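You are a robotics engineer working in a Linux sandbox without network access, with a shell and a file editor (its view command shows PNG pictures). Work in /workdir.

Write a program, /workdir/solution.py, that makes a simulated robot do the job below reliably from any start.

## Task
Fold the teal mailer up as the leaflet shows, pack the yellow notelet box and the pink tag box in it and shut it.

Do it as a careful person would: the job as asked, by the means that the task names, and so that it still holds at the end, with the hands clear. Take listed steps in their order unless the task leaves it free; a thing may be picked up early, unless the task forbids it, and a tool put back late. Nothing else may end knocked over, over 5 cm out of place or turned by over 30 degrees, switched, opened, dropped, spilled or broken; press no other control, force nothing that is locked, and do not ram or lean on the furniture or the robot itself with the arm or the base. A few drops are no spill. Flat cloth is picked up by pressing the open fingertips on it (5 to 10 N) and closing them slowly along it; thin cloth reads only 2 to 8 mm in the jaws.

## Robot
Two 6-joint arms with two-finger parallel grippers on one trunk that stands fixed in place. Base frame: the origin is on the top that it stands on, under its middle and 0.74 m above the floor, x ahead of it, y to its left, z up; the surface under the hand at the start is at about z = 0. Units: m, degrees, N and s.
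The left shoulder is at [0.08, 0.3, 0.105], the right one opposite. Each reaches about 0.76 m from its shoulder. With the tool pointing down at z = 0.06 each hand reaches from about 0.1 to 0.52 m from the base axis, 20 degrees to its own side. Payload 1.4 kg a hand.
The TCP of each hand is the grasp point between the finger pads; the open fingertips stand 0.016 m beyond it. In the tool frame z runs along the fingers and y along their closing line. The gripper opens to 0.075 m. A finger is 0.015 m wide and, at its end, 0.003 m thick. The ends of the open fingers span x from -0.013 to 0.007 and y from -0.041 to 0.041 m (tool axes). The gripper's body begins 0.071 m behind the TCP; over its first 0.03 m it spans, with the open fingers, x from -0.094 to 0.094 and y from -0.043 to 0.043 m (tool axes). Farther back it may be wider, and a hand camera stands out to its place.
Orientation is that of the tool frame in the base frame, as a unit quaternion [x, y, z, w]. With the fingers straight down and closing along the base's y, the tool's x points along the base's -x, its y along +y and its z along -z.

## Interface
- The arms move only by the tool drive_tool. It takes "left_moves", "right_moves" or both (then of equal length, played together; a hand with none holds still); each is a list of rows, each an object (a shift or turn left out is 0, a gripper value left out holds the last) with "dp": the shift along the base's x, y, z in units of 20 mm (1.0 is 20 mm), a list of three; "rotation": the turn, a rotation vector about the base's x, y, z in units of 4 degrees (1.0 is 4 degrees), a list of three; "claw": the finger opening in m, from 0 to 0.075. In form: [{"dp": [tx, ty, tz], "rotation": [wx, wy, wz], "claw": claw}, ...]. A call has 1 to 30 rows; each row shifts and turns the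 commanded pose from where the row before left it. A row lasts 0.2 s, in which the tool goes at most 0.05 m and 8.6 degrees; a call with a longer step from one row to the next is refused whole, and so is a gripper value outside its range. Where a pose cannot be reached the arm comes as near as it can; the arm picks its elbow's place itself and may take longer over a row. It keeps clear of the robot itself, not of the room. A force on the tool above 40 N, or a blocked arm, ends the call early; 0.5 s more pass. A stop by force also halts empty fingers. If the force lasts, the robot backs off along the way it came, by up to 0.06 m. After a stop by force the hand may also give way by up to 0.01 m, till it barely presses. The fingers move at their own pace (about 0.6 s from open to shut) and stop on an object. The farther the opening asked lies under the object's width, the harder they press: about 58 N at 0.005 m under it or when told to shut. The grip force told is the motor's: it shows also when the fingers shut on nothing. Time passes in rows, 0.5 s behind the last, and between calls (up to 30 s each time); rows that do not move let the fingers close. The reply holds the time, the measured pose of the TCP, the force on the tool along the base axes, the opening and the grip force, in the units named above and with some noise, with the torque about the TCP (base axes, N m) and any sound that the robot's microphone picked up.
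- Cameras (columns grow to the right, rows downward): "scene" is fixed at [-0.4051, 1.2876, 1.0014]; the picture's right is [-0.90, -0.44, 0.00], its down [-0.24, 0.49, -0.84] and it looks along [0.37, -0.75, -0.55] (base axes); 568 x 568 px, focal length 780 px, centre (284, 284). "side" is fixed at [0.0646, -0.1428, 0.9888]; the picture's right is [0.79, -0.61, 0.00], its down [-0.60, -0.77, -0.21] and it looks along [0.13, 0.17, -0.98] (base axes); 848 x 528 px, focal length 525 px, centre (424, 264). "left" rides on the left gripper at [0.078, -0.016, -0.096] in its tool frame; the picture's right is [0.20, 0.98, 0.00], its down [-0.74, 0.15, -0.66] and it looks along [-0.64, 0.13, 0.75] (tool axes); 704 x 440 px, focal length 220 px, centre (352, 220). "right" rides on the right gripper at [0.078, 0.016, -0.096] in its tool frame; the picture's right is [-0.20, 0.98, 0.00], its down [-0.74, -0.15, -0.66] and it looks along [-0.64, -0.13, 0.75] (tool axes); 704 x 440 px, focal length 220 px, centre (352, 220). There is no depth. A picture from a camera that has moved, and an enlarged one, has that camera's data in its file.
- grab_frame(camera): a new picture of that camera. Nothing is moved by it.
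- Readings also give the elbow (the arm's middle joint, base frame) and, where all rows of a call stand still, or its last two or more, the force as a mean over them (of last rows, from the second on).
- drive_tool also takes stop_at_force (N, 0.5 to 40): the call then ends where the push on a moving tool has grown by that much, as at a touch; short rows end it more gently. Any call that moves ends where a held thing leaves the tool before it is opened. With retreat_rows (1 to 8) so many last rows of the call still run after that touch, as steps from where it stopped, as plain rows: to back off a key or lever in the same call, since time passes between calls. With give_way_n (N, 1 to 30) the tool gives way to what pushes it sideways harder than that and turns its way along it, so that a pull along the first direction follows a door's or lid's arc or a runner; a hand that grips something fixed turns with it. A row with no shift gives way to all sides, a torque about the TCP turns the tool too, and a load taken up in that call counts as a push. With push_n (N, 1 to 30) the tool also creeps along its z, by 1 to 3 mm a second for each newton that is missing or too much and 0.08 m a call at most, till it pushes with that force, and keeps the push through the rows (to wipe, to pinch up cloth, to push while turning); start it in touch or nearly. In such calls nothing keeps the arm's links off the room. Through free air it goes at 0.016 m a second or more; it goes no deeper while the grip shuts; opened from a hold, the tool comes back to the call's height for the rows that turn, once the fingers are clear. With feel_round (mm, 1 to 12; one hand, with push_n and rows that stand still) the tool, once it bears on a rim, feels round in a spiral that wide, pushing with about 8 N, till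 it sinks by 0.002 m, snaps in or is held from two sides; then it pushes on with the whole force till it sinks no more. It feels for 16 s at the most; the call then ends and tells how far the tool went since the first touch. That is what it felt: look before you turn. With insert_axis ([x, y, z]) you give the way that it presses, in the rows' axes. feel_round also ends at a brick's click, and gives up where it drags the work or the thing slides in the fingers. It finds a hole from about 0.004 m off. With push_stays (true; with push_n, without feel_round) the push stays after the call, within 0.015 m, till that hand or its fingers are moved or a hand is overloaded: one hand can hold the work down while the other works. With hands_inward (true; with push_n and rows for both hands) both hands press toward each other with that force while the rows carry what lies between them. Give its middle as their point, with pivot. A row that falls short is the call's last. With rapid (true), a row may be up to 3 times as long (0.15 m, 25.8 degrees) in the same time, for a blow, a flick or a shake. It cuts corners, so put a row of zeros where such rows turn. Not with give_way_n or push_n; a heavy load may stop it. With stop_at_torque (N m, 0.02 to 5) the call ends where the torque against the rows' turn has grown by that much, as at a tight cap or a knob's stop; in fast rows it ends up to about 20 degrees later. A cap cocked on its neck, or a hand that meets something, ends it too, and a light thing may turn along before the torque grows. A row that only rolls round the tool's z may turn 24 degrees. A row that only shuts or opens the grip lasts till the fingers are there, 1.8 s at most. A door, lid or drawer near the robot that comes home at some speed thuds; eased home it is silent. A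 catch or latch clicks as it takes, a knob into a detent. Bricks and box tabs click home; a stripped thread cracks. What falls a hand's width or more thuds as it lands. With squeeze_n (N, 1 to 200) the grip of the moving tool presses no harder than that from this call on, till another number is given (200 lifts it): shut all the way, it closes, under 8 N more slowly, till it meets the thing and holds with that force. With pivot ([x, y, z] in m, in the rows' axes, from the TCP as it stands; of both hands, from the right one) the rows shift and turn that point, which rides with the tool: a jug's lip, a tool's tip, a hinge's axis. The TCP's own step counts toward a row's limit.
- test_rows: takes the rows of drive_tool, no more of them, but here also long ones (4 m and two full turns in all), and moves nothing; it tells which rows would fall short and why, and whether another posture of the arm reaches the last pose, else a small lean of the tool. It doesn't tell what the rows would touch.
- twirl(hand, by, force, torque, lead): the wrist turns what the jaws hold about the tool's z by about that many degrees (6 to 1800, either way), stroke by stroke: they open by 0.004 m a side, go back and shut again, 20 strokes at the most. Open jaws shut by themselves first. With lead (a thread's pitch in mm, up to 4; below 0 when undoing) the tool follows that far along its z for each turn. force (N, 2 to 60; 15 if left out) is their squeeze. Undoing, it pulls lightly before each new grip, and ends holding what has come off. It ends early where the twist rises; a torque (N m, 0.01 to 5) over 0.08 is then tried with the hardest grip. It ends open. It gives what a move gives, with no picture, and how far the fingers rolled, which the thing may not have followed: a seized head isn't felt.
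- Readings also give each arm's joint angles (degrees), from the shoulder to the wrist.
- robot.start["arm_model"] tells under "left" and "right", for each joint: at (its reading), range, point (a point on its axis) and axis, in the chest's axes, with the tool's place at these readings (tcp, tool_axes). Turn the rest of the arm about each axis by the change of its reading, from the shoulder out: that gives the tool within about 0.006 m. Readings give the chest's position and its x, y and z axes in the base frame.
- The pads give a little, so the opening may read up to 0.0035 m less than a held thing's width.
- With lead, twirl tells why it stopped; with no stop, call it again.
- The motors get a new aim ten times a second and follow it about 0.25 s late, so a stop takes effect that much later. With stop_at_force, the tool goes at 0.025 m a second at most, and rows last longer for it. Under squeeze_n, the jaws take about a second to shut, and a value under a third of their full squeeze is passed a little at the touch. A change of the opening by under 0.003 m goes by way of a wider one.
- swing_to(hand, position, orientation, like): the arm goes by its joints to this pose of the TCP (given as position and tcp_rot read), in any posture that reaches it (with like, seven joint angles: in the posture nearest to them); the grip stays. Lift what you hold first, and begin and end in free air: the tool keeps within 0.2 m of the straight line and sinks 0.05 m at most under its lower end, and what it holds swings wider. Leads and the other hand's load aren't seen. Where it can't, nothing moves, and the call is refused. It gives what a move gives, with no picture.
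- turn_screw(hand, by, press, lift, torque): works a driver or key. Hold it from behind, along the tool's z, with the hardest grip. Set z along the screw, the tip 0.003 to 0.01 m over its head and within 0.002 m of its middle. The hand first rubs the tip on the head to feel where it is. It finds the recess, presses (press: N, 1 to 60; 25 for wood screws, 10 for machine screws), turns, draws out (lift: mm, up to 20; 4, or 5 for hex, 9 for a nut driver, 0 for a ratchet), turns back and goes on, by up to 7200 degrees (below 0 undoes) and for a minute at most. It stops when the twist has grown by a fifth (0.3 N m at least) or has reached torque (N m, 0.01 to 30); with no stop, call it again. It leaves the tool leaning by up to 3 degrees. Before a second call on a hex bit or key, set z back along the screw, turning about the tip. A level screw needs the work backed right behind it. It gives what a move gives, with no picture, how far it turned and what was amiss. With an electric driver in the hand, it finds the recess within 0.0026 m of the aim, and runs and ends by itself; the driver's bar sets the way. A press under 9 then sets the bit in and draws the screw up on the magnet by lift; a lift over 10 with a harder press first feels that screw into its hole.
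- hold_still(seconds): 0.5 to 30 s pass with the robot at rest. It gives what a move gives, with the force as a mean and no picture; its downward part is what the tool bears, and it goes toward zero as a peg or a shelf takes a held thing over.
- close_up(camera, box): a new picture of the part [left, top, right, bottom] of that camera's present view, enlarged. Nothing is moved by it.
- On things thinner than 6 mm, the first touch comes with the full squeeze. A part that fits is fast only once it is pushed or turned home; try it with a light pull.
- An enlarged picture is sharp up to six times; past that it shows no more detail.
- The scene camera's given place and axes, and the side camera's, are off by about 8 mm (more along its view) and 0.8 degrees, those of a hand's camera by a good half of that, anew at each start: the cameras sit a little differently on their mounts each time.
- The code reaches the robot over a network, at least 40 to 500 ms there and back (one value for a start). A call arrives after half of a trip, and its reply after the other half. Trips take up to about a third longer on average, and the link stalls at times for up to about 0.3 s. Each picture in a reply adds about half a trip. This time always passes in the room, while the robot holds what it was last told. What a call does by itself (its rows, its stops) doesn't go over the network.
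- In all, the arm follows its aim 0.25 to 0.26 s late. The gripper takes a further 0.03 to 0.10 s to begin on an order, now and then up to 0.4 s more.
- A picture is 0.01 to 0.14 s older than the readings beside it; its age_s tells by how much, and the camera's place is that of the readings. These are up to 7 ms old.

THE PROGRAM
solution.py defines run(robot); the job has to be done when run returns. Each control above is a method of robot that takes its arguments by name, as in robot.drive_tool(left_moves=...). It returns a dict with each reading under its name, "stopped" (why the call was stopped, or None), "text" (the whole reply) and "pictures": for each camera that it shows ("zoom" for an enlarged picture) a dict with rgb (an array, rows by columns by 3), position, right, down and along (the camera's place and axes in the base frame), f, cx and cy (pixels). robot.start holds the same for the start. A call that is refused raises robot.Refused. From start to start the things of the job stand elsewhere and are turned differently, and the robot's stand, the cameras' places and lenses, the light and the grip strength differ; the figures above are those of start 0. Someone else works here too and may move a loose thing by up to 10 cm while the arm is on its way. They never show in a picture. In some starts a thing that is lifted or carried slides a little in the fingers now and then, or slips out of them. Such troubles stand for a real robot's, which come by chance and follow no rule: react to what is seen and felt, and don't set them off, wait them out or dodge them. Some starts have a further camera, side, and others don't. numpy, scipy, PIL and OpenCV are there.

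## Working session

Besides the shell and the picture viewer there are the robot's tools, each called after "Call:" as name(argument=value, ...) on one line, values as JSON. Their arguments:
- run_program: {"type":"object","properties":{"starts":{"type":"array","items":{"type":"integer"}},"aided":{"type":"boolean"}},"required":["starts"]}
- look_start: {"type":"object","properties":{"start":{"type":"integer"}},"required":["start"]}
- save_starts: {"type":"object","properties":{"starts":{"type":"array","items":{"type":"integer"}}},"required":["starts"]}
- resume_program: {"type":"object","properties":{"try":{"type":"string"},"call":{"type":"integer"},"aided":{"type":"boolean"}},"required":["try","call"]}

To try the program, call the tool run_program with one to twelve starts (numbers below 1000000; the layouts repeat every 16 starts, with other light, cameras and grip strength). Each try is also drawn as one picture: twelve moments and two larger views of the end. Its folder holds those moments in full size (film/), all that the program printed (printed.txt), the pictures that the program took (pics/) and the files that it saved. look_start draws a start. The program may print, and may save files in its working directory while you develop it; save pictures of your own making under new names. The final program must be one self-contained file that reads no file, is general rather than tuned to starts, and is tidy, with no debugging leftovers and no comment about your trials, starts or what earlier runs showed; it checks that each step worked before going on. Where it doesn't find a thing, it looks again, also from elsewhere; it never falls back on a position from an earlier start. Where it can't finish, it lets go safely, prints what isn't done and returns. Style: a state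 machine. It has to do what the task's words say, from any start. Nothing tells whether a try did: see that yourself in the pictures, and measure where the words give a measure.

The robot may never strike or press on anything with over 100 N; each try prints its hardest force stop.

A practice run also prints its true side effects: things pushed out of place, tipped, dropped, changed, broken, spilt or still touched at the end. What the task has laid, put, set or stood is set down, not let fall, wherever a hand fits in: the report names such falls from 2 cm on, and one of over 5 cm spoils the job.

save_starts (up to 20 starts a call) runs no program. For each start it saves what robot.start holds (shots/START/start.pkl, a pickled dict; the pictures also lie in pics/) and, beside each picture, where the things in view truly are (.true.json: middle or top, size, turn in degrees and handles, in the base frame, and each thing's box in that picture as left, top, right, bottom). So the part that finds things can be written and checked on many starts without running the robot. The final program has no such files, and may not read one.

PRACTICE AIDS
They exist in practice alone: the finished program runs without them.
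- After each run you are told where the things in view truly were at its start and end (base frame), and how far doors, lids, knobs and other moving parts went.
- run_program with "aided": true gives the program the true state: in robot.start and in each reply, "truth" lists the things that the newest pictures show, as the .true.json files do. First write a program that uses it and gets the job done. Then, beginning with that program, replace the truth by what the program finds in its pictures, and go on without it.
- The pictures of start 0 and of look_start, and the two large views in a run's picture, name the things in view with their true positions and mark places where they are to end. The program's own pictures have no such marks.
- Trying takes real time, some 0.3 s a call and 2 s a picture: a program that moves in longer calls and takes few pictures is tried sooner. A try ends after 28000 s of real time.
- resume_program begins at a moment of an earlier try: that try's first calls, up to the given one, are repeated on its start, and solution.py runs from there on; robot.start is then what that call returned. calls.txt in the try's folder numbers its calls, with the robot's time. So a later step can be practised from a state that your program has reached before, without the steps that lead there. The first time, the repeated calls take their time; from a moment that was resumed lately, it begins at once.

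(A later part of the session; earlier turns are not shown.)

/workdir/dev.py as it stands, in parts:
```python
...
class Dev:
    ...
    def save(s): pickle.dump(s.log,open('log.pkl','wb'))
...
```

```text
truly, parts that move: teal mailer left inner wall turns from 90 (shut) to 0 (open) degrees: 0 at the start, 0 to 114.3 on the way, 91.2 at the end; teal mailer left front ear turns from 90 (shut) to 0 (open) degrees: -0 at the start, -27.9 to 166.1 on the way, 89.5 at the end; teal mailer right inner wall turns from 90 (shut) to 0 (open) degrees: 0 at the start, -0.5 to 109.9 on the way, 92.8 at the end; teal mailer left wall top turns from 90 (shut) to 0 (open) degrees: 0 at the start, 0 to 90.9 on the way, 88.1 at the end; teal mailer right lid wing turns from 90 (shut) to 0 (open) degrees: 0 at the start, 0 to 172 on the way, 103.2 at the end; teal mailer right back ear turns from 90 (shut) to 0 (open) degrees: 0 at the start, 0 to 172 on the way, 89.5 at the end; teal mailer right wall top turns from 90 (shut) to 0 (open) degrees: 0 at the start, -0.6 to 96.2 on the way, 86.5 at the end; teal mailer left outer wall turns from 90 (shut) to 0 (open) degrees: -0 at the start, -0.1 to 90.3 on the way, 89.5 at the end
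The mailer is folded, packed and shut.

start 127: the program ran to its end; ended at 1510 s after 498 calls; force stops 0; side effects: none; picture: runs/084_start127/film.png
truly, at the start (base frame, m): teal mailer middle [0.217, 0.009, 0.002], turned 87.0 degrees; yellow notelet box middle [0.201, -0.343, 0.009], turned 94.0 degrees; teal mailer inside top [0.213, 0.009, 0.003], turned 87.0 degrees; pink tag box middle [0.238, 0.41, 0.009], turned -61.0 degrees; teal mailer left front ear middle [0.295, -0.105, 0.002], turned to -0.0 degrees (shut 90.0, open 0.0); teal mailer left inner wall middle [0.207, -0.172, 0.002], turned to 0.0 degrees (shut 90.0, open 0.0); teal mailer left wall top middle [0.209, -0.14, 0.002], turned to 0.0 degrees (shut 90.0, open 0.0); teal mailer left outer wall middle [0.21, -0.108, 0.002], turned to -0.0 degrees (shut 90.0, open 0.0); teal mailer right inner wall middle [0.228, 0.191, 0.002], turned to 0.0 degrees (shut 90.0, open 0.0); teal mailer front wall middle [0.302, 0.004, 0.002], turned to 0.0 degrees (shut 90.0, open 0.0); teal mailer right wall top middle [0.226, 0.159, 0.002], turned to 0.0 degrees (shut 90.0, open 0.0); teal mailer left back ear middle [0.127, -0.096, 0.002], turned to 0.0 degrees (shut 90.0, open 0.0); teal mailer right outer wall middle [0.224, 0.126, 0.002], turned to -0.0 degrees (shut 90.0, open 0.0); teal mailer right front ear middle [0.308, 0.114, 0.002], turned to -0.0 degrees (shut 90.0, open 0.0); teal mailer right back ear middle [0.14, 0.124, 0.002], turned to 0.0 degrees (shut 90.0, open 0.0); teal mailer back wall middle [0.132, 0.014, 0.002], turned to -0.0 degrees (shut 90.0, open 0.0)
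truly, at the end (base frame, m): teal mailer middle [0.264, 0.005, 0.002], turned -83.0 degrees; yellow notelet box middle [0.251, 0.008, 0.012], turned -97.0 degrees; teal mailer inside top [0.267, 0.006, 0.003], turned -83.0 degrees; pink tag box middle [0.253, 0.011, 0.029], turned -100.0 degrees; teal mailer left wall top middle [0.253, 0.09, 0.06], turned to 88.7 degrees (shut 90.0, open 0.0); teal mailer right wall top middle [0.274, -0.079, 0.06], turned to 82.7 degrees (shut 90.0, open 0.0); teal mailer left outer wall middle [0.253, 0.093, 0.031], turned to 89.5 degrees (shut 90.0, open 0.0); teal mailer left back ear middle [0.285, 0.094, 0.03], turned to 89.5 degrees (shut 90.0, open 0.0); teal mailer left inner wall middle [0.254, 0.086, 0.031], turned to 90.6 degrees (shut 90.0, open 0.0); teal mailer left lid wing middle [0.255, 0.077, 0.043], turned to 103.2 degrees (shut 90.0, open 0.0); teal mailer right outer wall middle [0.274, -0.082, 0.031], turned to 89.6 degrees (shut 90.0, open 0.0); teal mailer left front ear middle [0.222, 0.086, 0.029], turned to 89.5 degrees (shut 90.0, open 0.0); teal mailer right front ear middle [0.243, -0.083, 0.029], turned to 89.5 degrees (shut 90.0, open 0.0); teal mailer right inner wall middle [0.273, -0.075, 0.032], turned to 96.5 degrees (shut 90.0, open 0.0); teal mailer right lid wing middle [0.272, -0.066, 0.043], turned to 103.1 degrees (shut 90.0, open 0.0); teal mailer right back ear middle [0.306, -0.075, 0.03], turned to 89.5 degrees (shut 90.0, open 0.0)
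truly, parts that move: teal mailer left front ear turns from 90 (shut) to 0 (open) degrees: -0 at the start, -27.9 to 164 on the way, 89.5 at the end; teal mailer left inner wall turns from 90 (shut) to 0 (open) degrees: 0 at the start, 0 to 106.9 on the way, 90.6 at the end; teal mailer left wall top turns from 90 (shut) to 0 (open) degrees: 0 at the start, -0.2 to 89.8 on the way, 88.7 at the end; teal mailer left outer wall turns from 90 (shut) to 0 (open) degrees: -0 at the start, -0 to 90.4 on the way, 89.5 at the end; teal mailer right inner wall turns from 90 (shut) to 0 (open) degrees: 0 at the start, 0 to 110.4 on the way, 96.5 at the end; teal mailer front wall turns from 90 (shut) to 0 (open) degrees: 0 at the start, 0 to 146.9 on the way, 91.3 at the end; teal mailer right wall top turns from 90 (shut) to 0 (open) degrees: 0 at the start, 0 to 99.1 on the way, 82.7 at the end; teal mailer left back ear turns from 90 (shut) to 0 (open) degrees: 0 at the start, 0 to 172 on the way, 89.5 at the end
The mailer is folded, packed and shut.
```

```bash
cd /workdir; ls runs/084_start116 | head; echo 116; grep -v " fit \| LOOK $" runs/084_start116/log.txt | cut -c1-110 | tail -62; echo 117;  sed -n '/== front_wall/,$p' runs/084_start117/log.txt | cut -c1-110 | head -44; echo 127; sed -n '/== shut/,$p' runs/084_start127/log.txt | cut -c1-110
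```

```text
calls.txt
film
film.png
log.txt
pics
printed.txt
solution.py
116
794s pushed -41 t171,-33,1
796s pushed -56 t150,-56,2
800s shoved t59,34,43
816s at 99,47,-75
816s == bring 
816s room for 4 shoves, leaving 0.07
816s room right pin [  0. -30.] tip [165.  58.] by -10 (35, 90)
853s set t160,66,1
855s pushed 2 t162,63,2
857s pushed -13 t174,18,2
862s shoved t-4,-29,44
880s at 91,39,-86
880s == bring 
880s room for 4 shoves, leaving 0.08
880s room left pin [120. -30.] tip [-120.09576022  145.13211782] by -15 (15, -90)
914s set t-125,135,-8
917s pushed -16 t-62,209,-5
917s pushed -16 t-62,209,-5
921s shoved t121,-28,51
937s at 91,39,-86
937s == bring 
937s room for 4 shoves, leaving 0.08
937s room left pin [120. -30.] tip [-120.09576022  145.13211782] by -15 (15, -90)
974s set t-125,136,-9
977s pushed -17 t-63,210,-6
977s pushed -17 t-63,210,-6
981s shoved t122,-29,51
996s at 92,39,-86
996s == bring 
996s room for 5 shoves, leaving 0.10
996s room right pin [-60.  30.] tip [120.09576022 145.13211782] by 15 (0, 0)
1038s set t126,133,1
1041s pushed 14 t90,187,1
1042s pushed 14 t88,187,0
1046s shoved t-57,30,41
1063s at 109,34,-72
1063s == bring 
1063s room for 5 shoves, leaving 0.06
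1063s room right pin [ 60. -30.] tip [190.  57.] by -10 (20, 0)
1105s set t182,66,1
1107s pushed 3 t185,64,1
1110s right hand out of reach, approached as far as the arm can: row 1 (row 1: the arm would meet the robot's 
1110s pushed -3 t195,49,2
1114s shoved t59,-31,39
1130s at 112,32,-76
1130s == bring 
1130s room for 4 shoves, leaving 0.08
1130s room right pin [-60. -30.] tip [165.  58.] by -5 (15, 90)
1165s set t160,68,1
1167s pushed 2 t161,64,2
1169s pushed -5 t166,37,2
1173s shoved t-59,-28,41
1190s at 105,27,-81
1190s == bring 
1190s room for 3 shoves, leaving 0.09
1190s room left pin [110. -85.] tip [-120.09576022  145.13211782] by -15 (15, 90)
1224s set t-126,136,-8
1228s pushed -17 t-46,204,-5
1228s pushed -17 t-46,204,-5
1232s shoved t111,-88,50
1250s at 105,27,-81
1250s == bring 
117
772s == front_wall 
816s over t62,-23,27
845s fit 580/637 [-377, -11]
845s LOOK fw88 bw41 lfe-14 lbe90 rfe-13 rbe101
845s at 247,-0,-89
845s == front_ear 
865s stopped in row 28 (right hand): the force on the tool passed its limit at 40 N (the readings are from aft
897s fit 598/668 [-11, -7]
917s fit 1212/1320 [-29, -17]
917s LOOK fw89 bw39 lfe-13 lbe91 rfe40 rbe100
917s at 261,30,-85
917s == front_ear 
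942s over t51,-39,11
976s fit 562/668 [-3, -8]
976s LOOK fw83 bw38 lfe-11 lbe90 rfe97 rbe101
976s at 261,30,-85
976s == front_ear 
1000s over t-51,-41,14
1018s over t-47,-58,45
1054s fit 618/658 [-9, -13]
1074s fit 1228/1321 [-19, -17]
1074s LOOK fw89 bw39 lfe99 lbe90 rfe97 rbe100
1074s at 262,30,-85
1074s == centre 
1086s grip 0.0022 t-85,58,44
1118s fit 181/715 [1086, -98]
1118s fit 73/695 [-311, -90]
1140s fit 137/1378 [633, -258]
1140s fit 303/1395 [1806, -53]
1168s fit 180/1692 [1079, -398]
1168s fit 227/1786 [1914, -191]
1168s == search 
1249s fit 412/2540 [3925, 3798]
1249s fit 400/2542 [3893, 3907]
1289s fit 451/3257 [4287, 4175]
1289s fit 307/3255 [3542, -663]
1336s fit 462/3580 [4289, 4172]
1336s fit 237/3236 [-1172, -14, 1705, 1185, 2147]
1336s == search 
1433s fit 417/2497 [3949, 3633]
1433s fit 181/2564 [3957, 107]
1474s fit 454/3241 [4152, 4145]
1474s fit 309/3264 [3706, -298]
1518s fit 472/3590 [4152, 4075]
127
1201s == shut 
1211s grip 0.0019 t-60,69,103
1228s width 0.0054 t56,66,100
1237s sight 747/889 [83, 2, 1, 1]
1237s was [ 0.  2.  0. -0. -0. -1.]
1256s width 0.0 t-55,67,103
1264s sight 744/888 [83, 3, 1, 2]
1264s was [-1. -4.  0. -0. -0.  2.]
1286s width 0.0 t-53,72,104
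1294s sight 752/889 [82, 5, 0, 2]
1294s was [-3.  7. -0.  1. -0. -3.]
1316s width 0.006 t-56,69,100
1328s sight 575/810 [84, 45, 3, 102]
1328s was [-7. -1. -2. -1. -0.  2.]
1336s tuck 40 r 44 t20,-26,148
1338s tuck 71 r 44 t20,-17,125
1341s tuck 95 r 39 t16,-3,115
1343s tuck 114 r 37 t14,4,109
1352s backed t17,75,30
1356s entered t17,-20,72
1362s pressed t16,-22,70
1406s fit 507/617 [-447, -320, -12, -65, -15, -39, -13, -7, -9]
1431s fit 1126/1315 [-956, -737, -17, -119, -16, -36, -3, -52, -6]
1431s LOOK fw88 bw85 l91 tf79 lfe90 lbe90 llw110 low90 lwt87 liw92 rfe90 rbe90 rlw111 row90 rwt87 riw92
1431s at 260,-0,-87
1431s == finish 
1510s fit 594/701 []
1510s LOOK fw91 bw91 l86 tf88 lfe90 lbe90 llw119 low90 lwt87 liw92 rfe90 rbe90 rlw116 row90 rwt87 riw92
1510s at 260,1,-84
```

```bash
cd /workdir && sed -n '/def hold_floor/,$p' src/g_walls.py; sed -n '/== fill/,$p' runs/084_start122/log.txt | grep -v " fit " | cut -c1-150 | head -30; for s in 119 122 126; do grep -B5 -A3 "force on the tool" runs/084_start$s/log.txt | cut -c1-100; echo; done
```

```text
    def hold_floor(self, side, u=38, v=0):
        """The hand of that side stands on the floor with both fingers."""
        self.press(HAND_AT[side], at((side * u, v, 2), tool(side, 25)), 18, 0.04, 0.05)

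    def crease_front(self, side):
        """Folds the front wall so far over that it stays upright."""
        hand, flap = HAND_AT[side], Flap("front wall", side * 58, 58)
        sweep = flap.sweep([(22, 1.35, 0, 0), (12, 1.2, 0, 0), (18, 0.9, 1, 0), (50, 0.85, 2, 0.2), (75, 0.8, 3, 0.45),
                            (100, 0.78, 3, 0.7), (122, 0.78, 4, 0.9), (141, 0.78, 4, 1)],
                           lambda s: tool(side, 14 + 17 * s, 22 - 7 * s, 5 - 30 * s))
        self.travel(hand, sweep[0][0], 0.0)
        self.folds.update({"front wall": 88, ear_name(-1, -1): -14, ear_name(1, -1): -14})
        self.fold_over(hand, flap, sweep, 20)
        self.withdraw(hand, (0, -12, 35))

    def fold_front_ear(self, side):
        """Pushes low down, where the wall does not give way."""
        hand, flap = HAND_AT[side], Flap(ear_name(side, -1), -69, 52, self.folds)
        sweep = flap.sweep([(-50, 0.9, 0, -10), (-20, 0.75, 0, 0), (10, 0.75, 1, 10), (40, 0.75, 1, 40), (70, 0.75, 1, 70),
                            (100, 0.75, 1, 100), (130, 0.75, 1, 130), (150, 0.75, 1, 150)],
                           lambda a: tool(side, np.interp(a, (15, 70), (2, 28)), np.interp(a, (10, 130), (43, 0)), 85))
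        self.travel(hand, sweep[0][0], 0.0)
        self.folds.update({"front wall": 84, flap.name: 93})
        self.fold_over(hand, flap, sweep, 3)
        self.withdraw(hand, (side * 15, 0, 5), (side * 15, 0, 50))

    def nudge_front(self, side):
        """Stands the front wall up again after the ears have pulled it outward."""
        hand, flap = HAND_AT[side], Flap("front wall", side * 50, 58)
        sweep = flap.sweep([(45, 1.2, 0, 0), (40, 0.95, 0, 0), (55, 0.8, 0, 0), (75, 0.75, 1, 0), (92, 0.75, 1.5, 0)],
                           lambda _: tool(side, 24, 24, -10))
        self.travel(hand, sweep[0][0], 0.0)
        self.fold_over(hand, flap, sweep, 3)
        self.folds["front wall"] = 88
        self.withdraw(hand, (0, -12, 0), (0, -5, 35))
1279s == fill {'leaf': [0.49, 0.145, -0.209], 'pink': [0.78, -0.108, 2.172], 'yell': [0.22, 0.31, -1.571]}
1290s box seen True off [ 1.  0. -2.]
1290s left room 20 tilt 33 lean False
1296s grasp 0.0538 t-327,-25,3
1309s over 0.0538 t-3,-1,91
1313s down t0,2,7
1336s LOOK fw87 bw83 lfe90 lbe90 low90 lwt87 liw92 rfe90 rbe90 row90 rwt87 riw92
1336s at 245,-17,-89
1336s inside 0.96
1336s == fill {'leaf': [0.49, 0.145, -0.209], 'pink': [0.78, -0.108, 2.172]}
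1336s room to nudge right to [0.693, -0.131] force 4
1356s nudged t120,445,6
1404s room to nudge right to [0.611, -0.155] force 4
1429s nudged t143,357,-6
1482s room to nudge right to [0.613, -0.156] force 4
1505s nudged t145,359,-6
1553s room to nudge right to [0.612, -0.155] force 4
1576s nudged t145,360,-6
1624s room to nudge right to [0.611, -0.156] force 4
1648s nudged t144,357,-6
1696s room to nudge right to [0.612, -0.155] force 4
1719s nudged t143,360,-6
1788s LOOK fw87 bw83 lfe90 lbe90 low90 lwt87 liw92 rfe90 rbe90 row90 rwt87 riw92
1788s at 245,-17,-89
1788s == fill {'leaf': [0.49, 0.145, -0.209], 'pink': [0.699, -0.133, -0.949]}
1788s room to nudge right to [0.612, -0.156] force 4
1810s nudged t145,359,-6
1857s room to nudge right to [0.61, -0.155] force 4
1879s nudged t143,357,-7
1928s room to nudge right to [0.613, -0.155] force 4
175s == bring 
175s room for 2 shoves, leaving 0.09
175s room right pin [120.  30.] tip [142. -82.] by -55 (35, 90)
190s set t152,-81,-8
194s pushed -7 t128,-83,-8
196s stopped in row 7 (right hand): the force on the tool passed its limit at 40 N (the readings are
196s pushed -32 t82,-69,1
200s shoved t121,31,46
222s fit 465/500 []

901s over t61,-25,27
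924s fit 531/639 [-343, -9]
924s LOOK fw88 bw37 lfe-13 lbe98 rfe-13 rbe97
924s at 233,-18,-88
924s == front_ear 
943s stopped in row 27 (right hand): the force on the tool passed its limit at 40 N (the readings ar
971s fit 530/648 [-13, -13]
990s fit 1083/1280 [-19, -13]
990s LOOK fw88 bw37 lfe-13 lbe98 rfe51 rbe96

325s at 173,-1,-19
325s == bring 
325s room for 2 shoves, leaving 0.04
325s room right pin [ 0. 30.] tip [165.  58.] by -55 (15, 90)
346s set t167,67,-8
351s stopped in row 22 (left hand): the force on the tool passed its limit at 40 N (the readings are
351s pushed -30 t160,-28,-3
354s pushed -53 t116,-79,-2
358s shoved t5,30,48
```

```bash
cd /workdir && for s in 112 113 114 115 119 120 125 126 127; do echo $s $(grep "width" runs/084_start$s/log.txt | cut -d' ' -f3,4) '|' $(grep -h "entered\|pressed" runs/084_start$s/log.txt | cut -d' ' -f3) '|' $(grep " down\|grasp" runs/084_start$s/log.txt | cut -d' ' -f3,4 | tr '\n' ' ') '|' $(grep LOOK runs/084_start$s/log.txt | tail -2| cut -d' ' -f5,6); done; sed -n '/== fill/,/== shut/p' runs/084_start127/log.txt | grep -v " fit "| cut -c1-100; echo; grep -B1 -A6 "== centre" runs/084_*/log.txt runs/083_*/printed.txt | grep " at \|grip" | cut -c6-60 | tr '\n' ';' | cut -c1-1500; echo; grep -h -A1 "== front_ear" runs/084_*/log.txt | grep over | cut -d' ' -f3 | tr '\n' ' '; grep -n "def remoteness" -A6 src/*.py | cut -d- -f3-; grep -n "def fold_over" -A22 src/g_walls.py | cut -d- -f2-; grep -n "def hold_back_wall" -A12 src/*.py | cut -d- -f3-; cat src/k_shove.py; python - <<'EOF'
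from PIL import Image
im=Image.open('/workdir/runs/084_start127/film.png'); w,h=im.size; a=im.crop((0,int(h*.6),w,h))
im=Image.open('/workdir/runs/084_start116/film.png'); b=im.crop((0,int(h*.6),w,h))
W=Image.new('RGB',(w,a.size[1]*2)); W.paste(a,(0,0)); W.paste(b,(0,a.size[1])); W.thumbnail((1300,1000)); W.save('/workdir/t7.png')
EOF
```

```text
112 0.0047 t56,65,99 0.0051 t-53,60,103 | 0.0116 0.0115 t22,-21,62 t23,-21,64 | 0.0441 t296,32,4 t440,64,3 t84,42,29 0.0538 t-368,-9,3 t-2,2,6 0.0439 t301,21,4 t0,3,24 | l92 tf81 l88 tf88
113 0.0044 t54,60,100 0.0044 t-54,62,102 | 0.0113 0.011 t17,-23,68 t18,-24,64 | 0.0439 t262,-116,4 t399,-140,3 t-84,44,32 0.0483 t-360,-2,5 0.0541 t-458,-14,3 t0,2,7 0.044 t299,-30,3 t-1,0,23 | l92 tf79 l87 tf89
114 0.0041 t56,64,99 0.0047 t-53,54,103 | 0.0118 0.0117 t17,-21,69 t19,-22,64 | 0.0441 t248,207,3 t321,251,4 t84,43,30 0.0548 t-434,-52,5 t33,2,13 0.0454 t334,50,5 t1,2,28 | l92 tf79 l87 tf89
115 0.0041 t56,76,102 0.0049 t-56,60,102 | 0.012 0.0114 t21,-24,63 t23,-25,60 | 0.054 t-290,-41,4 t-475,-5,4 t-85,45,30 0.0538 t-366,-6,3 t-1,2,7 0.0431 t446,-25,2 t1,1,23 | l92 tf80 l87 tf88
119 0.0045 t55,60,99 0.0052 t-54,67,98 | 0.0117 0.0111 t16,-21,67 t17,-22,64 | 0.0453 t105,315,6 t407,238,5 t-83,45,29 0.0543 t485,-61,2 t-1,1,5 0.044 t-300,-1,4 t3,-1,26 | l101 tf85 l88 tf87
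120 0.0051 t54,63,98 0.0044 t-54,69,102 | 0.0112 0.0115 t17,-20,66 t19,-22,62 | 0.0438 t308,-149,4 t368,-226,3 t-84,44,30 0.0539 t498,-104,3 t2,1,5 0.0441 t-302,4,4 t1,2,26 | l93 tf79 l88 tf87
125 0.0045 t53,62,97 0.0057 t-54,68,99 | 0.0115 0.0112 t18,-23,67 t20,-24,63 | 0.054 t-235,-94,2 t-527,-83,4 t-83,45,32 0.0539 t360,-39,3 t-1,0,6 0.0443 t-512,-242,5 t1,3,22 | l98 tf85 l88 tf88
126 0.0048 t54,68,97 0.0051 t-58,62,103 | 0.0116 0.0114 t16,-20,68 t19,-22,63 | 0.0543 t-316,195,4 t-531,-84,-0 t-85,43,28 0.0536 t372,26,3 t-1,1,12 0.0448 t-447,-164,5 t28,2,26 | l93 tf78 l89 tf86
127 0.0054 t56,66,100 0.0 t-55,67,103 0.0 t-53,72,104 0.006 t-56,69,100 | 0.0117 0.0115 t17,-20,72 t16,-22,70 | t83,43,31 0.0537 t335,-69,5 t2,3,9 0.0442 t-418,-30,5 t-1,3,27 | l91 tf79 l86 tf88
1103s == fill {'leaf': [-0.075, -0.025, 1.518], 'yell': [0.191, -0.349, 1.635], 'pink': [0.239, 0.41
1109s box seen True off [0. 2. 0.]
1109s right room 20 tilt 10 lean False
1117s grasp 0.0537 t335,-69,5
1126s over 0.0537 t2,-1,93
1131s down t2,3,9
1156s LOOK fw87 bw83 lfe90 lbe90 low90 lwt87 liw92 rfe90 rbe90 row90 rwt87 riw92
1156s at 261,-10,-90
1156s inside 1.06
1156s == fill {'leaf': [-0.075, -0.025, 1.518], 'pink': [0.239, 0.41, 2.051]}
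1160s box seen True off [-5. -4.  0.]
1160s left room 20 tilt 10 lean False
1167s grasp 0.0442 t-418,-30,5
1172s over 0.0442 t-1,-0,93
1177s down t-1,3,27
1201s LOOK fw87 bw82 lfe90 lbe90 low90 lwt87 liw92 rfe90 rbe90 row90 rwt87 riw92
1201s at 261,-10,-90
1201s inside 1.22
1201s == shut 

084_start117/log.txt-1074s at 262,30,-85;084_start117/log.txt-1086s grip 0.0022 t-85,58,44;083_start101/printed.txt-1261s at 302,0,-98;083_start101/printed.txt-1270s grip 0.0085 t-85,30,16;083_start101/printed.txt-1296s at 250,-2,-90;083_start101/printed.txt-1310s grip 0.0027 t-61,72,104;083_start101/printed.txt-1388s at 309,-40,-57;083_start101/printed.txt-1397s grip 0.0087 t84,30,15;083_start101/printed.txt-1423s at 257,1,-90;083_start101/printed.txt-1433s grip 0.0023 t-61,71,103;083_start101/printed.txt-1605s at 312,-25,-77;083_start101/printed.txt-1613s grip 0.0089 t86,29,16;083_start101/printed.txt-1639s at 259,2,-90;083_start103/printed.txt-1281s at 270,-1,-97;083_start103/printed.txt-1290s grip 0.0085 t86,28,14;083_start103/printed.txt-1315s at 259,-2,-89;083_start103/printed.txt-1326s grip 0.0 t-62,69,101;083_start103/printed.txt-1383s at 256,-38,-96;083_start103/printed.txt-1391s grip 0.0085 t83,28,15;083_start103/printed.txt-1416s at 254,-1,-90;083_start103/printed.txt-1425s grip 0.0 t-61,67,100;

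t50,-38,12 t-50,-40,15 t51,-39,13 t-51,-41,13 t54,-38,12 t-50,-41,15 t51,-39,11 t-51,-41,13 t51,-39,11 t-51,-41,14 t52,-38,13 t-50,-39,16 t51,-40,14 t-53,-38,13 t51,-40,13 t-52,-41,12 t51,-40,13 t-49,-41,15 t51,-38,13 t-51,-41,15 t51,-39,14 t-51,-41,16 src/k_shove.py:46:def remoteness(place, goal):
    """The turn between two places in radians, and as much for each 0.25 m between them."""
    return abs(yaw_of(inverse(place) @ goal)) + 4 * np.linalg.norm(carry(place, MIDDLE) - carry(goal, MIDDLE))


class Shoving(Lid):
    """One hand pins the flat blank down and the other pushes it round that point."""
70:    def fold_over(self, hand, flap, sweep, seconds):
        """Pushes a flap over, holds it there and lets it spring back."""
        poses, forces = sweep
        self.trace(hand, poses, push=forces)
        self.wait(seconds)
        self.note("over", hand)
        self.trace(hand, poses[:len(poses) // 2:-2])

    def handle_plan(self):
        """The back ear that is easiest to fold as the blank lies: the room, its side, the hand's roll and the hold."""
        plans = [(UNREACHABLE, 0, 0, None)]
        for side, roll in [(side, roll) for side in SIDES for roll in (90, -90)]:
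            hand, flap = HAND_AT[side], Flap(ear_name(side, 1), 80, 52)
            parts = [self.stances(hand, [flap.pad(0, 61, roll)], 0.06),
                     self.stances(hand, [flap.pad(a, 52, roll) for a in (0, 70)], 0.06, -BITE * flap.out),
                     self.stances(hand, flap.plough(roll, count=1)[0], 0, -2 * flap.out),
                     self.stances(hand, [self.ear_grip(side, 155, 0)], 0.05)]
            if None in parts:
                continue
            taken = sum(parts, [])
            holds = [at((-side * u, 82, 2), tool(-side, tilt, 0, twist)) for u in (70, 45) for tilt in (0, 15, 30)
                     for twist in (90, -90, 0)]
            hold, room = best_of(holds, lambda T: min(ROOMY, self.room.gap(
src/h_sides.py:20:    def hold_back_wall(self, side):
        """By its ear on this side, stands the back wall up and bears on the floor. Returns the grip."""
        hand, wall = HAND_AT[side], self.folds["back wall"]
        self.pinch(hand, self.ear_grip(side, 135, wall))
        angles = np.r_[np.arange(wall, 86, 3), 86, 86, 86]
        grips = [self.ear_grip(side, 135, a, np.interp(a, (wall, 86), (90, 87))) for a in angles]
        self.trace(hand, grips, push=np.outer(np.interp(angles, (wall, 86), (3, 6)), -EZ))
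        self.folds["back wall"] = 88
        return grips[-1]

    def hold_side_wall(self, side):
        """Pinches a finished side wall. Returns the grip."""
        grip = wall_grip(side, z=15)


# ---------------------------------------------------------------- sliding the flat blank

MIDDLE = np.array([0, 0.054, 0])             # its centre of weight
OUTLINE = np.array([np.r_[a + share * (b - a), 0] for panel in PANELS.values()
                    for a, b in zip(panel.corners, np.roll(panel.corners, -1, 0)) for share in (0, 0.5)])
PIN, SCRAPE = 6.0, 3.0                       # N with which one fingertip bears on the blank and the other on the table
TWIST = 0.15                                 # N m that it takes at least to turn the pinned blank
STEP = np.radians(5)
RUN_UP = 0.012


def levers():
    """Ways to turn the blank: a point to pin it at, one beside its edge to push from, and the sense of the turn."""
    pins = [(0, -90), (60, -90), (110, -85), (0, -30), (60, -30), (120, -30), (180, 0), (0, 30), (60, 30), (120, 30),
            (0, 90), (60, 90), (110, 85), (0, 145), (55, 145), (100, 180), (0, 200), (50, 200), (35, 250)]
    edges = [(35, -114, -90), (75, -114, -90), (137, -82, 0), (165, -53, -90), (190, -52, -90), (211, -22, 0),
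             (211, 22, 0), (165, 53, 90), (190, 52, 90), (137, 82, 0), (116, 148, -35), (126, 182, 0), (105, 208, 70),
             (73, 246, 0), (30, 276, 90)]
    found = []
    for pin in {(side * u, v, 0) for u, v in pins for side in SIDES}:
        for side, (u, v, faces) in product(SIDES, edges):
            out = np.array([side * cos(faces), sin(faces), 0])
            tip = (side * u, v, 0) + 5 * out
            lever = tip - pin
            twist = np.cross(out, unit(lever))[2]
            if abs(twist) > 0.8 and np.linalg.norm(lever) > 100:
                found.append((np.array(pin) * MM, tip * MM, np.sign(twist)))
    return [np.array(column) for column in zip(*found)]


PINS, TIPS, SENSES = levers()


def swung(points, pin, angle):
    """Points of the table turned about a pin by angles in radians."""
    d = points - pin
    return pin + d * np.cos(angle)[..., None] + np.cross(EZ, d) * np.sin(angle)[..., None]


def pivoted(place, pin, angle):
    return place @ flat_pose(*pin[:2], angle) @ pose(-pin)


def remoteness(place, goal):
    """The turn between two places in radians, and as much for each 0.25 m between them."""
    return abs(yaw_of(inverse(place) @ goal)) + 4 * np.linalg.norm(carry(place, MIDDLE) - carry(goal, MIDDLE))


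class Shoving(Lid):
    """One hand pins the flat blank down and the other pushes it round that point."""

    def __init__(self, robot):
        super().__init__(robot)
        self.slips = Counter()               # how often the blank did not follow a hand's push at a point

    def blank_gap(self, places, plates):
        balls = np.vstack([np.c_[carry(place, OUTLINE), np.zeros(len(OUTLINE))] for place in places])
        return min([ROOMY] + [plate_gap(balls, *plate) for plate in plates])

    def standing(self, hand, cell, posture):
        """The arm with its fingertips at a point given in cm, or None if it has no room there."""
        T = fingertips(self.body.arms[hand], np.r_[cell, 0] / 100, *posture)
        stances = self.room.stances(hand, [T], 0, -PIN * EZ)
        return stances[0] if self.room.gap(stances, self.things()) > 0.014 else None

    def free_steps(self, place, hand, lever, tips, standing):
        """By how many steps a hand can push along these points, and the posture of the hand that pins."""
        def stance(hand, point, posture=(0, 0)):
            return standing(hand, tuple(np.round(100 * point[:2])), posture)

        pushing = list(takewhile(bool, (stance(hand, tip) for tip in tips)))
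        best = 0, None
        for posture in (20, 0), (0, 0), (15, 90), (15, -90), (35, 90), (35, -90):
            pinning = best[0] < len(pushing) - 2 and stance(partner(hand), carry(place, PINS[lever]), posture)
            if pinning:
                steps = len(list(takewhile(lambda other: pinning.gap_to(other) > 0.025, pushing))) - 2
                best = max(best, (steps, posture), key=lambda option: option[0])
        return best

    def shoves_from(self, place, goal, standing):
        """The shoves that can be made, those that leave the least to do first: that, the shove and its end."""
        pins, tips = carry(place, PINS)[:, None], carry(place, TIPS)[:, None]
        angles = np.outer(SENSES, STEP * np.arange(-1, 19))
        angles[:, 0] = -SENSES * RUN_UP / np.linalg.norm(TIPS - PINS, axis=1)
        tips, middles = swung(tips, pins, angles), swung(carry(place, MIDDLE), pins, angles)
        turns = np.abs((yaw_of(inverse(goal) @ place) + angles + np.pi) % (2 * np.pi) - np.pi)
        costs = 0.7 * turns + 5 * np.linalg.norm(middles - carry(goal, MIDDLE), axis=2) + 0.04 * np.abs(angles)
        options = []
        for hand, arm in self.body.arms.items():
            radii = np.linalg.norm(tips - arm.foot, axis=2)
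            fair = (np.abs(radii - 0.32) < 0.14) & self.room.on_table(tips) & self.room.on_table(pins, 0.02)
            fair = np.cumprod(fair & self.room.on_table(middles, 0.06), axis=1)[:, 2:]
            options += [(costs[k, n + 2] + 0.15 * self.slips[hand, TIPS[k].tobytes()], hand, k, n + 1)
                        for k, n in np.argwhere(fair)]
        free = cache(lambda hand, k: self.free_steps(place, hand, k, tips[k], standing))
        clear = min(0.012, self.blank_gap([place], self.things()) - 0.001)
        reached = cache(lambda pin, angle: self.blank_gap([pivoted(place, np.array(pin), angle)], self.things()) > clear)
        for cost, hand, k, steps in sorted(options):
            if all(reached(tuple(PINS[k]), a) for a in angles[k, 2:steps + 2]) and steps <= free(hand, k)[0]:
                angle = angles[k, steps + 1]
                yield cost, (hand, k, angle, free(hand, k)[1]), pivoted(place, PINS[k], angle)

    def shove_plan(self, goal):
        """The first of the fewest shoves that take the blank to a place, or else nearest to it."""
        standing, seen = cache(self.standing), set()
        beam, best = [(0, None, self.place)], (remoteness(self.place, goal) - 0.05, None)
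        for depth in range(7):
            grown = []
            for _, first, place in beam:
                count = len(grown)
                for cost, shove, end in self.shoves_from(place, goal, standing):
                    cell = tuple(np.round(np.r_[carry(end, MIDDLE)[:2] / 0.025, yaw_of(end) / 0.2]))
                    best = min(best, (remoteness(end, goal) + 0.04 * depth, first or shove), key=lambda b: b[0])
                    if cell not in seen:
                        seen.add(cell)
                        grown.append((cost, first or shove, end))
                    if len(grown) >= count + (5 if depth else 12):
                        break
            if best[1] and best[0] < 0.1 + 0.04 * depth:
                break
            beam = sorted(grown, key=lambda node: node[0])[:12]
        if not best[1]:
            raise Trouble("the hands find no way to slide the flat mailer")
        self.note(f"room for {depth + 1} shoves, leaving {best[0] - 0.04 * depth:.2f}")
        return best[1]

    def shove(self, hand, lever, angle, posture):
        holder, pin, tip, sense = partner(hand), PINS[lever], TIPS[lever], SENSES[lever]
        radius = np.linalg.norm(tip - pin)
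        along = 0.8 * SCRAPE + TWIST / radius
        self.note(f"room {hand} pin {pin[:2] / MM} tip {tip[:2] / MM} by {np.degrees(angle):.0f} {posture}")

        def standing(hand, point, *posture):
            return inverse(self.place) @ fingertips(self.body.arms[hand], carry(self.place, point), *posture)

        def push(first, last):
            angles = np.linspace(first, last, int(abs(last - first) * radius / 0.008) + 3)
            points = swung(tip, pin, angles)
            self.trace(hand, [standing(hand, point - 0.002 * EZ) for point in points],
                       push=along * sense * np.cross(EZ, points - pin) / radius - SCRAPE * EZ, leeway=0.1)

        def reached():
            lever = self.tip(hand) * MM - pin
            return np.arctan2(np.cross(tip - pin, lever)[2], (tip - pin) @ lever)

        start, short = -sense * RUN_UP / radius, angle - sense * 0.012 / radius
        self.press(holder, standing(holder, pin + 0.002 * EZ, *posture), PIN, 0.0)
        self.press(hand, standing(hand, swung(tip, pin, np.array(start)) - 0.002 * EZ), SCRAPE, 0.0)
        self.note("set", hand)
        push(start, short)
        self.note(f"pushed {np.degrees(reached()):.0f}", hand)
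        lag = sense * (angle - reached()) * radius
        if lag > 0.003:
            push(short, short + sense * min(lag, 0.035) / radius)
        turned = reached()
        self.note(f"pushed {np.degrees(turned):.0f}", hand)
        self.withdraw(hand, -6 * sense * np.cross(EZ, unit(self.tip(hand) * MM - pin)) + 10 * EZ, 35 * EZ)
        self.withdraw(holder, 45 * EZ)
        self.place = pivoted(self.place, pin, turned)
        self.note("shoved", holder)
        self.rest(hand)
        self.rest(holder)
```

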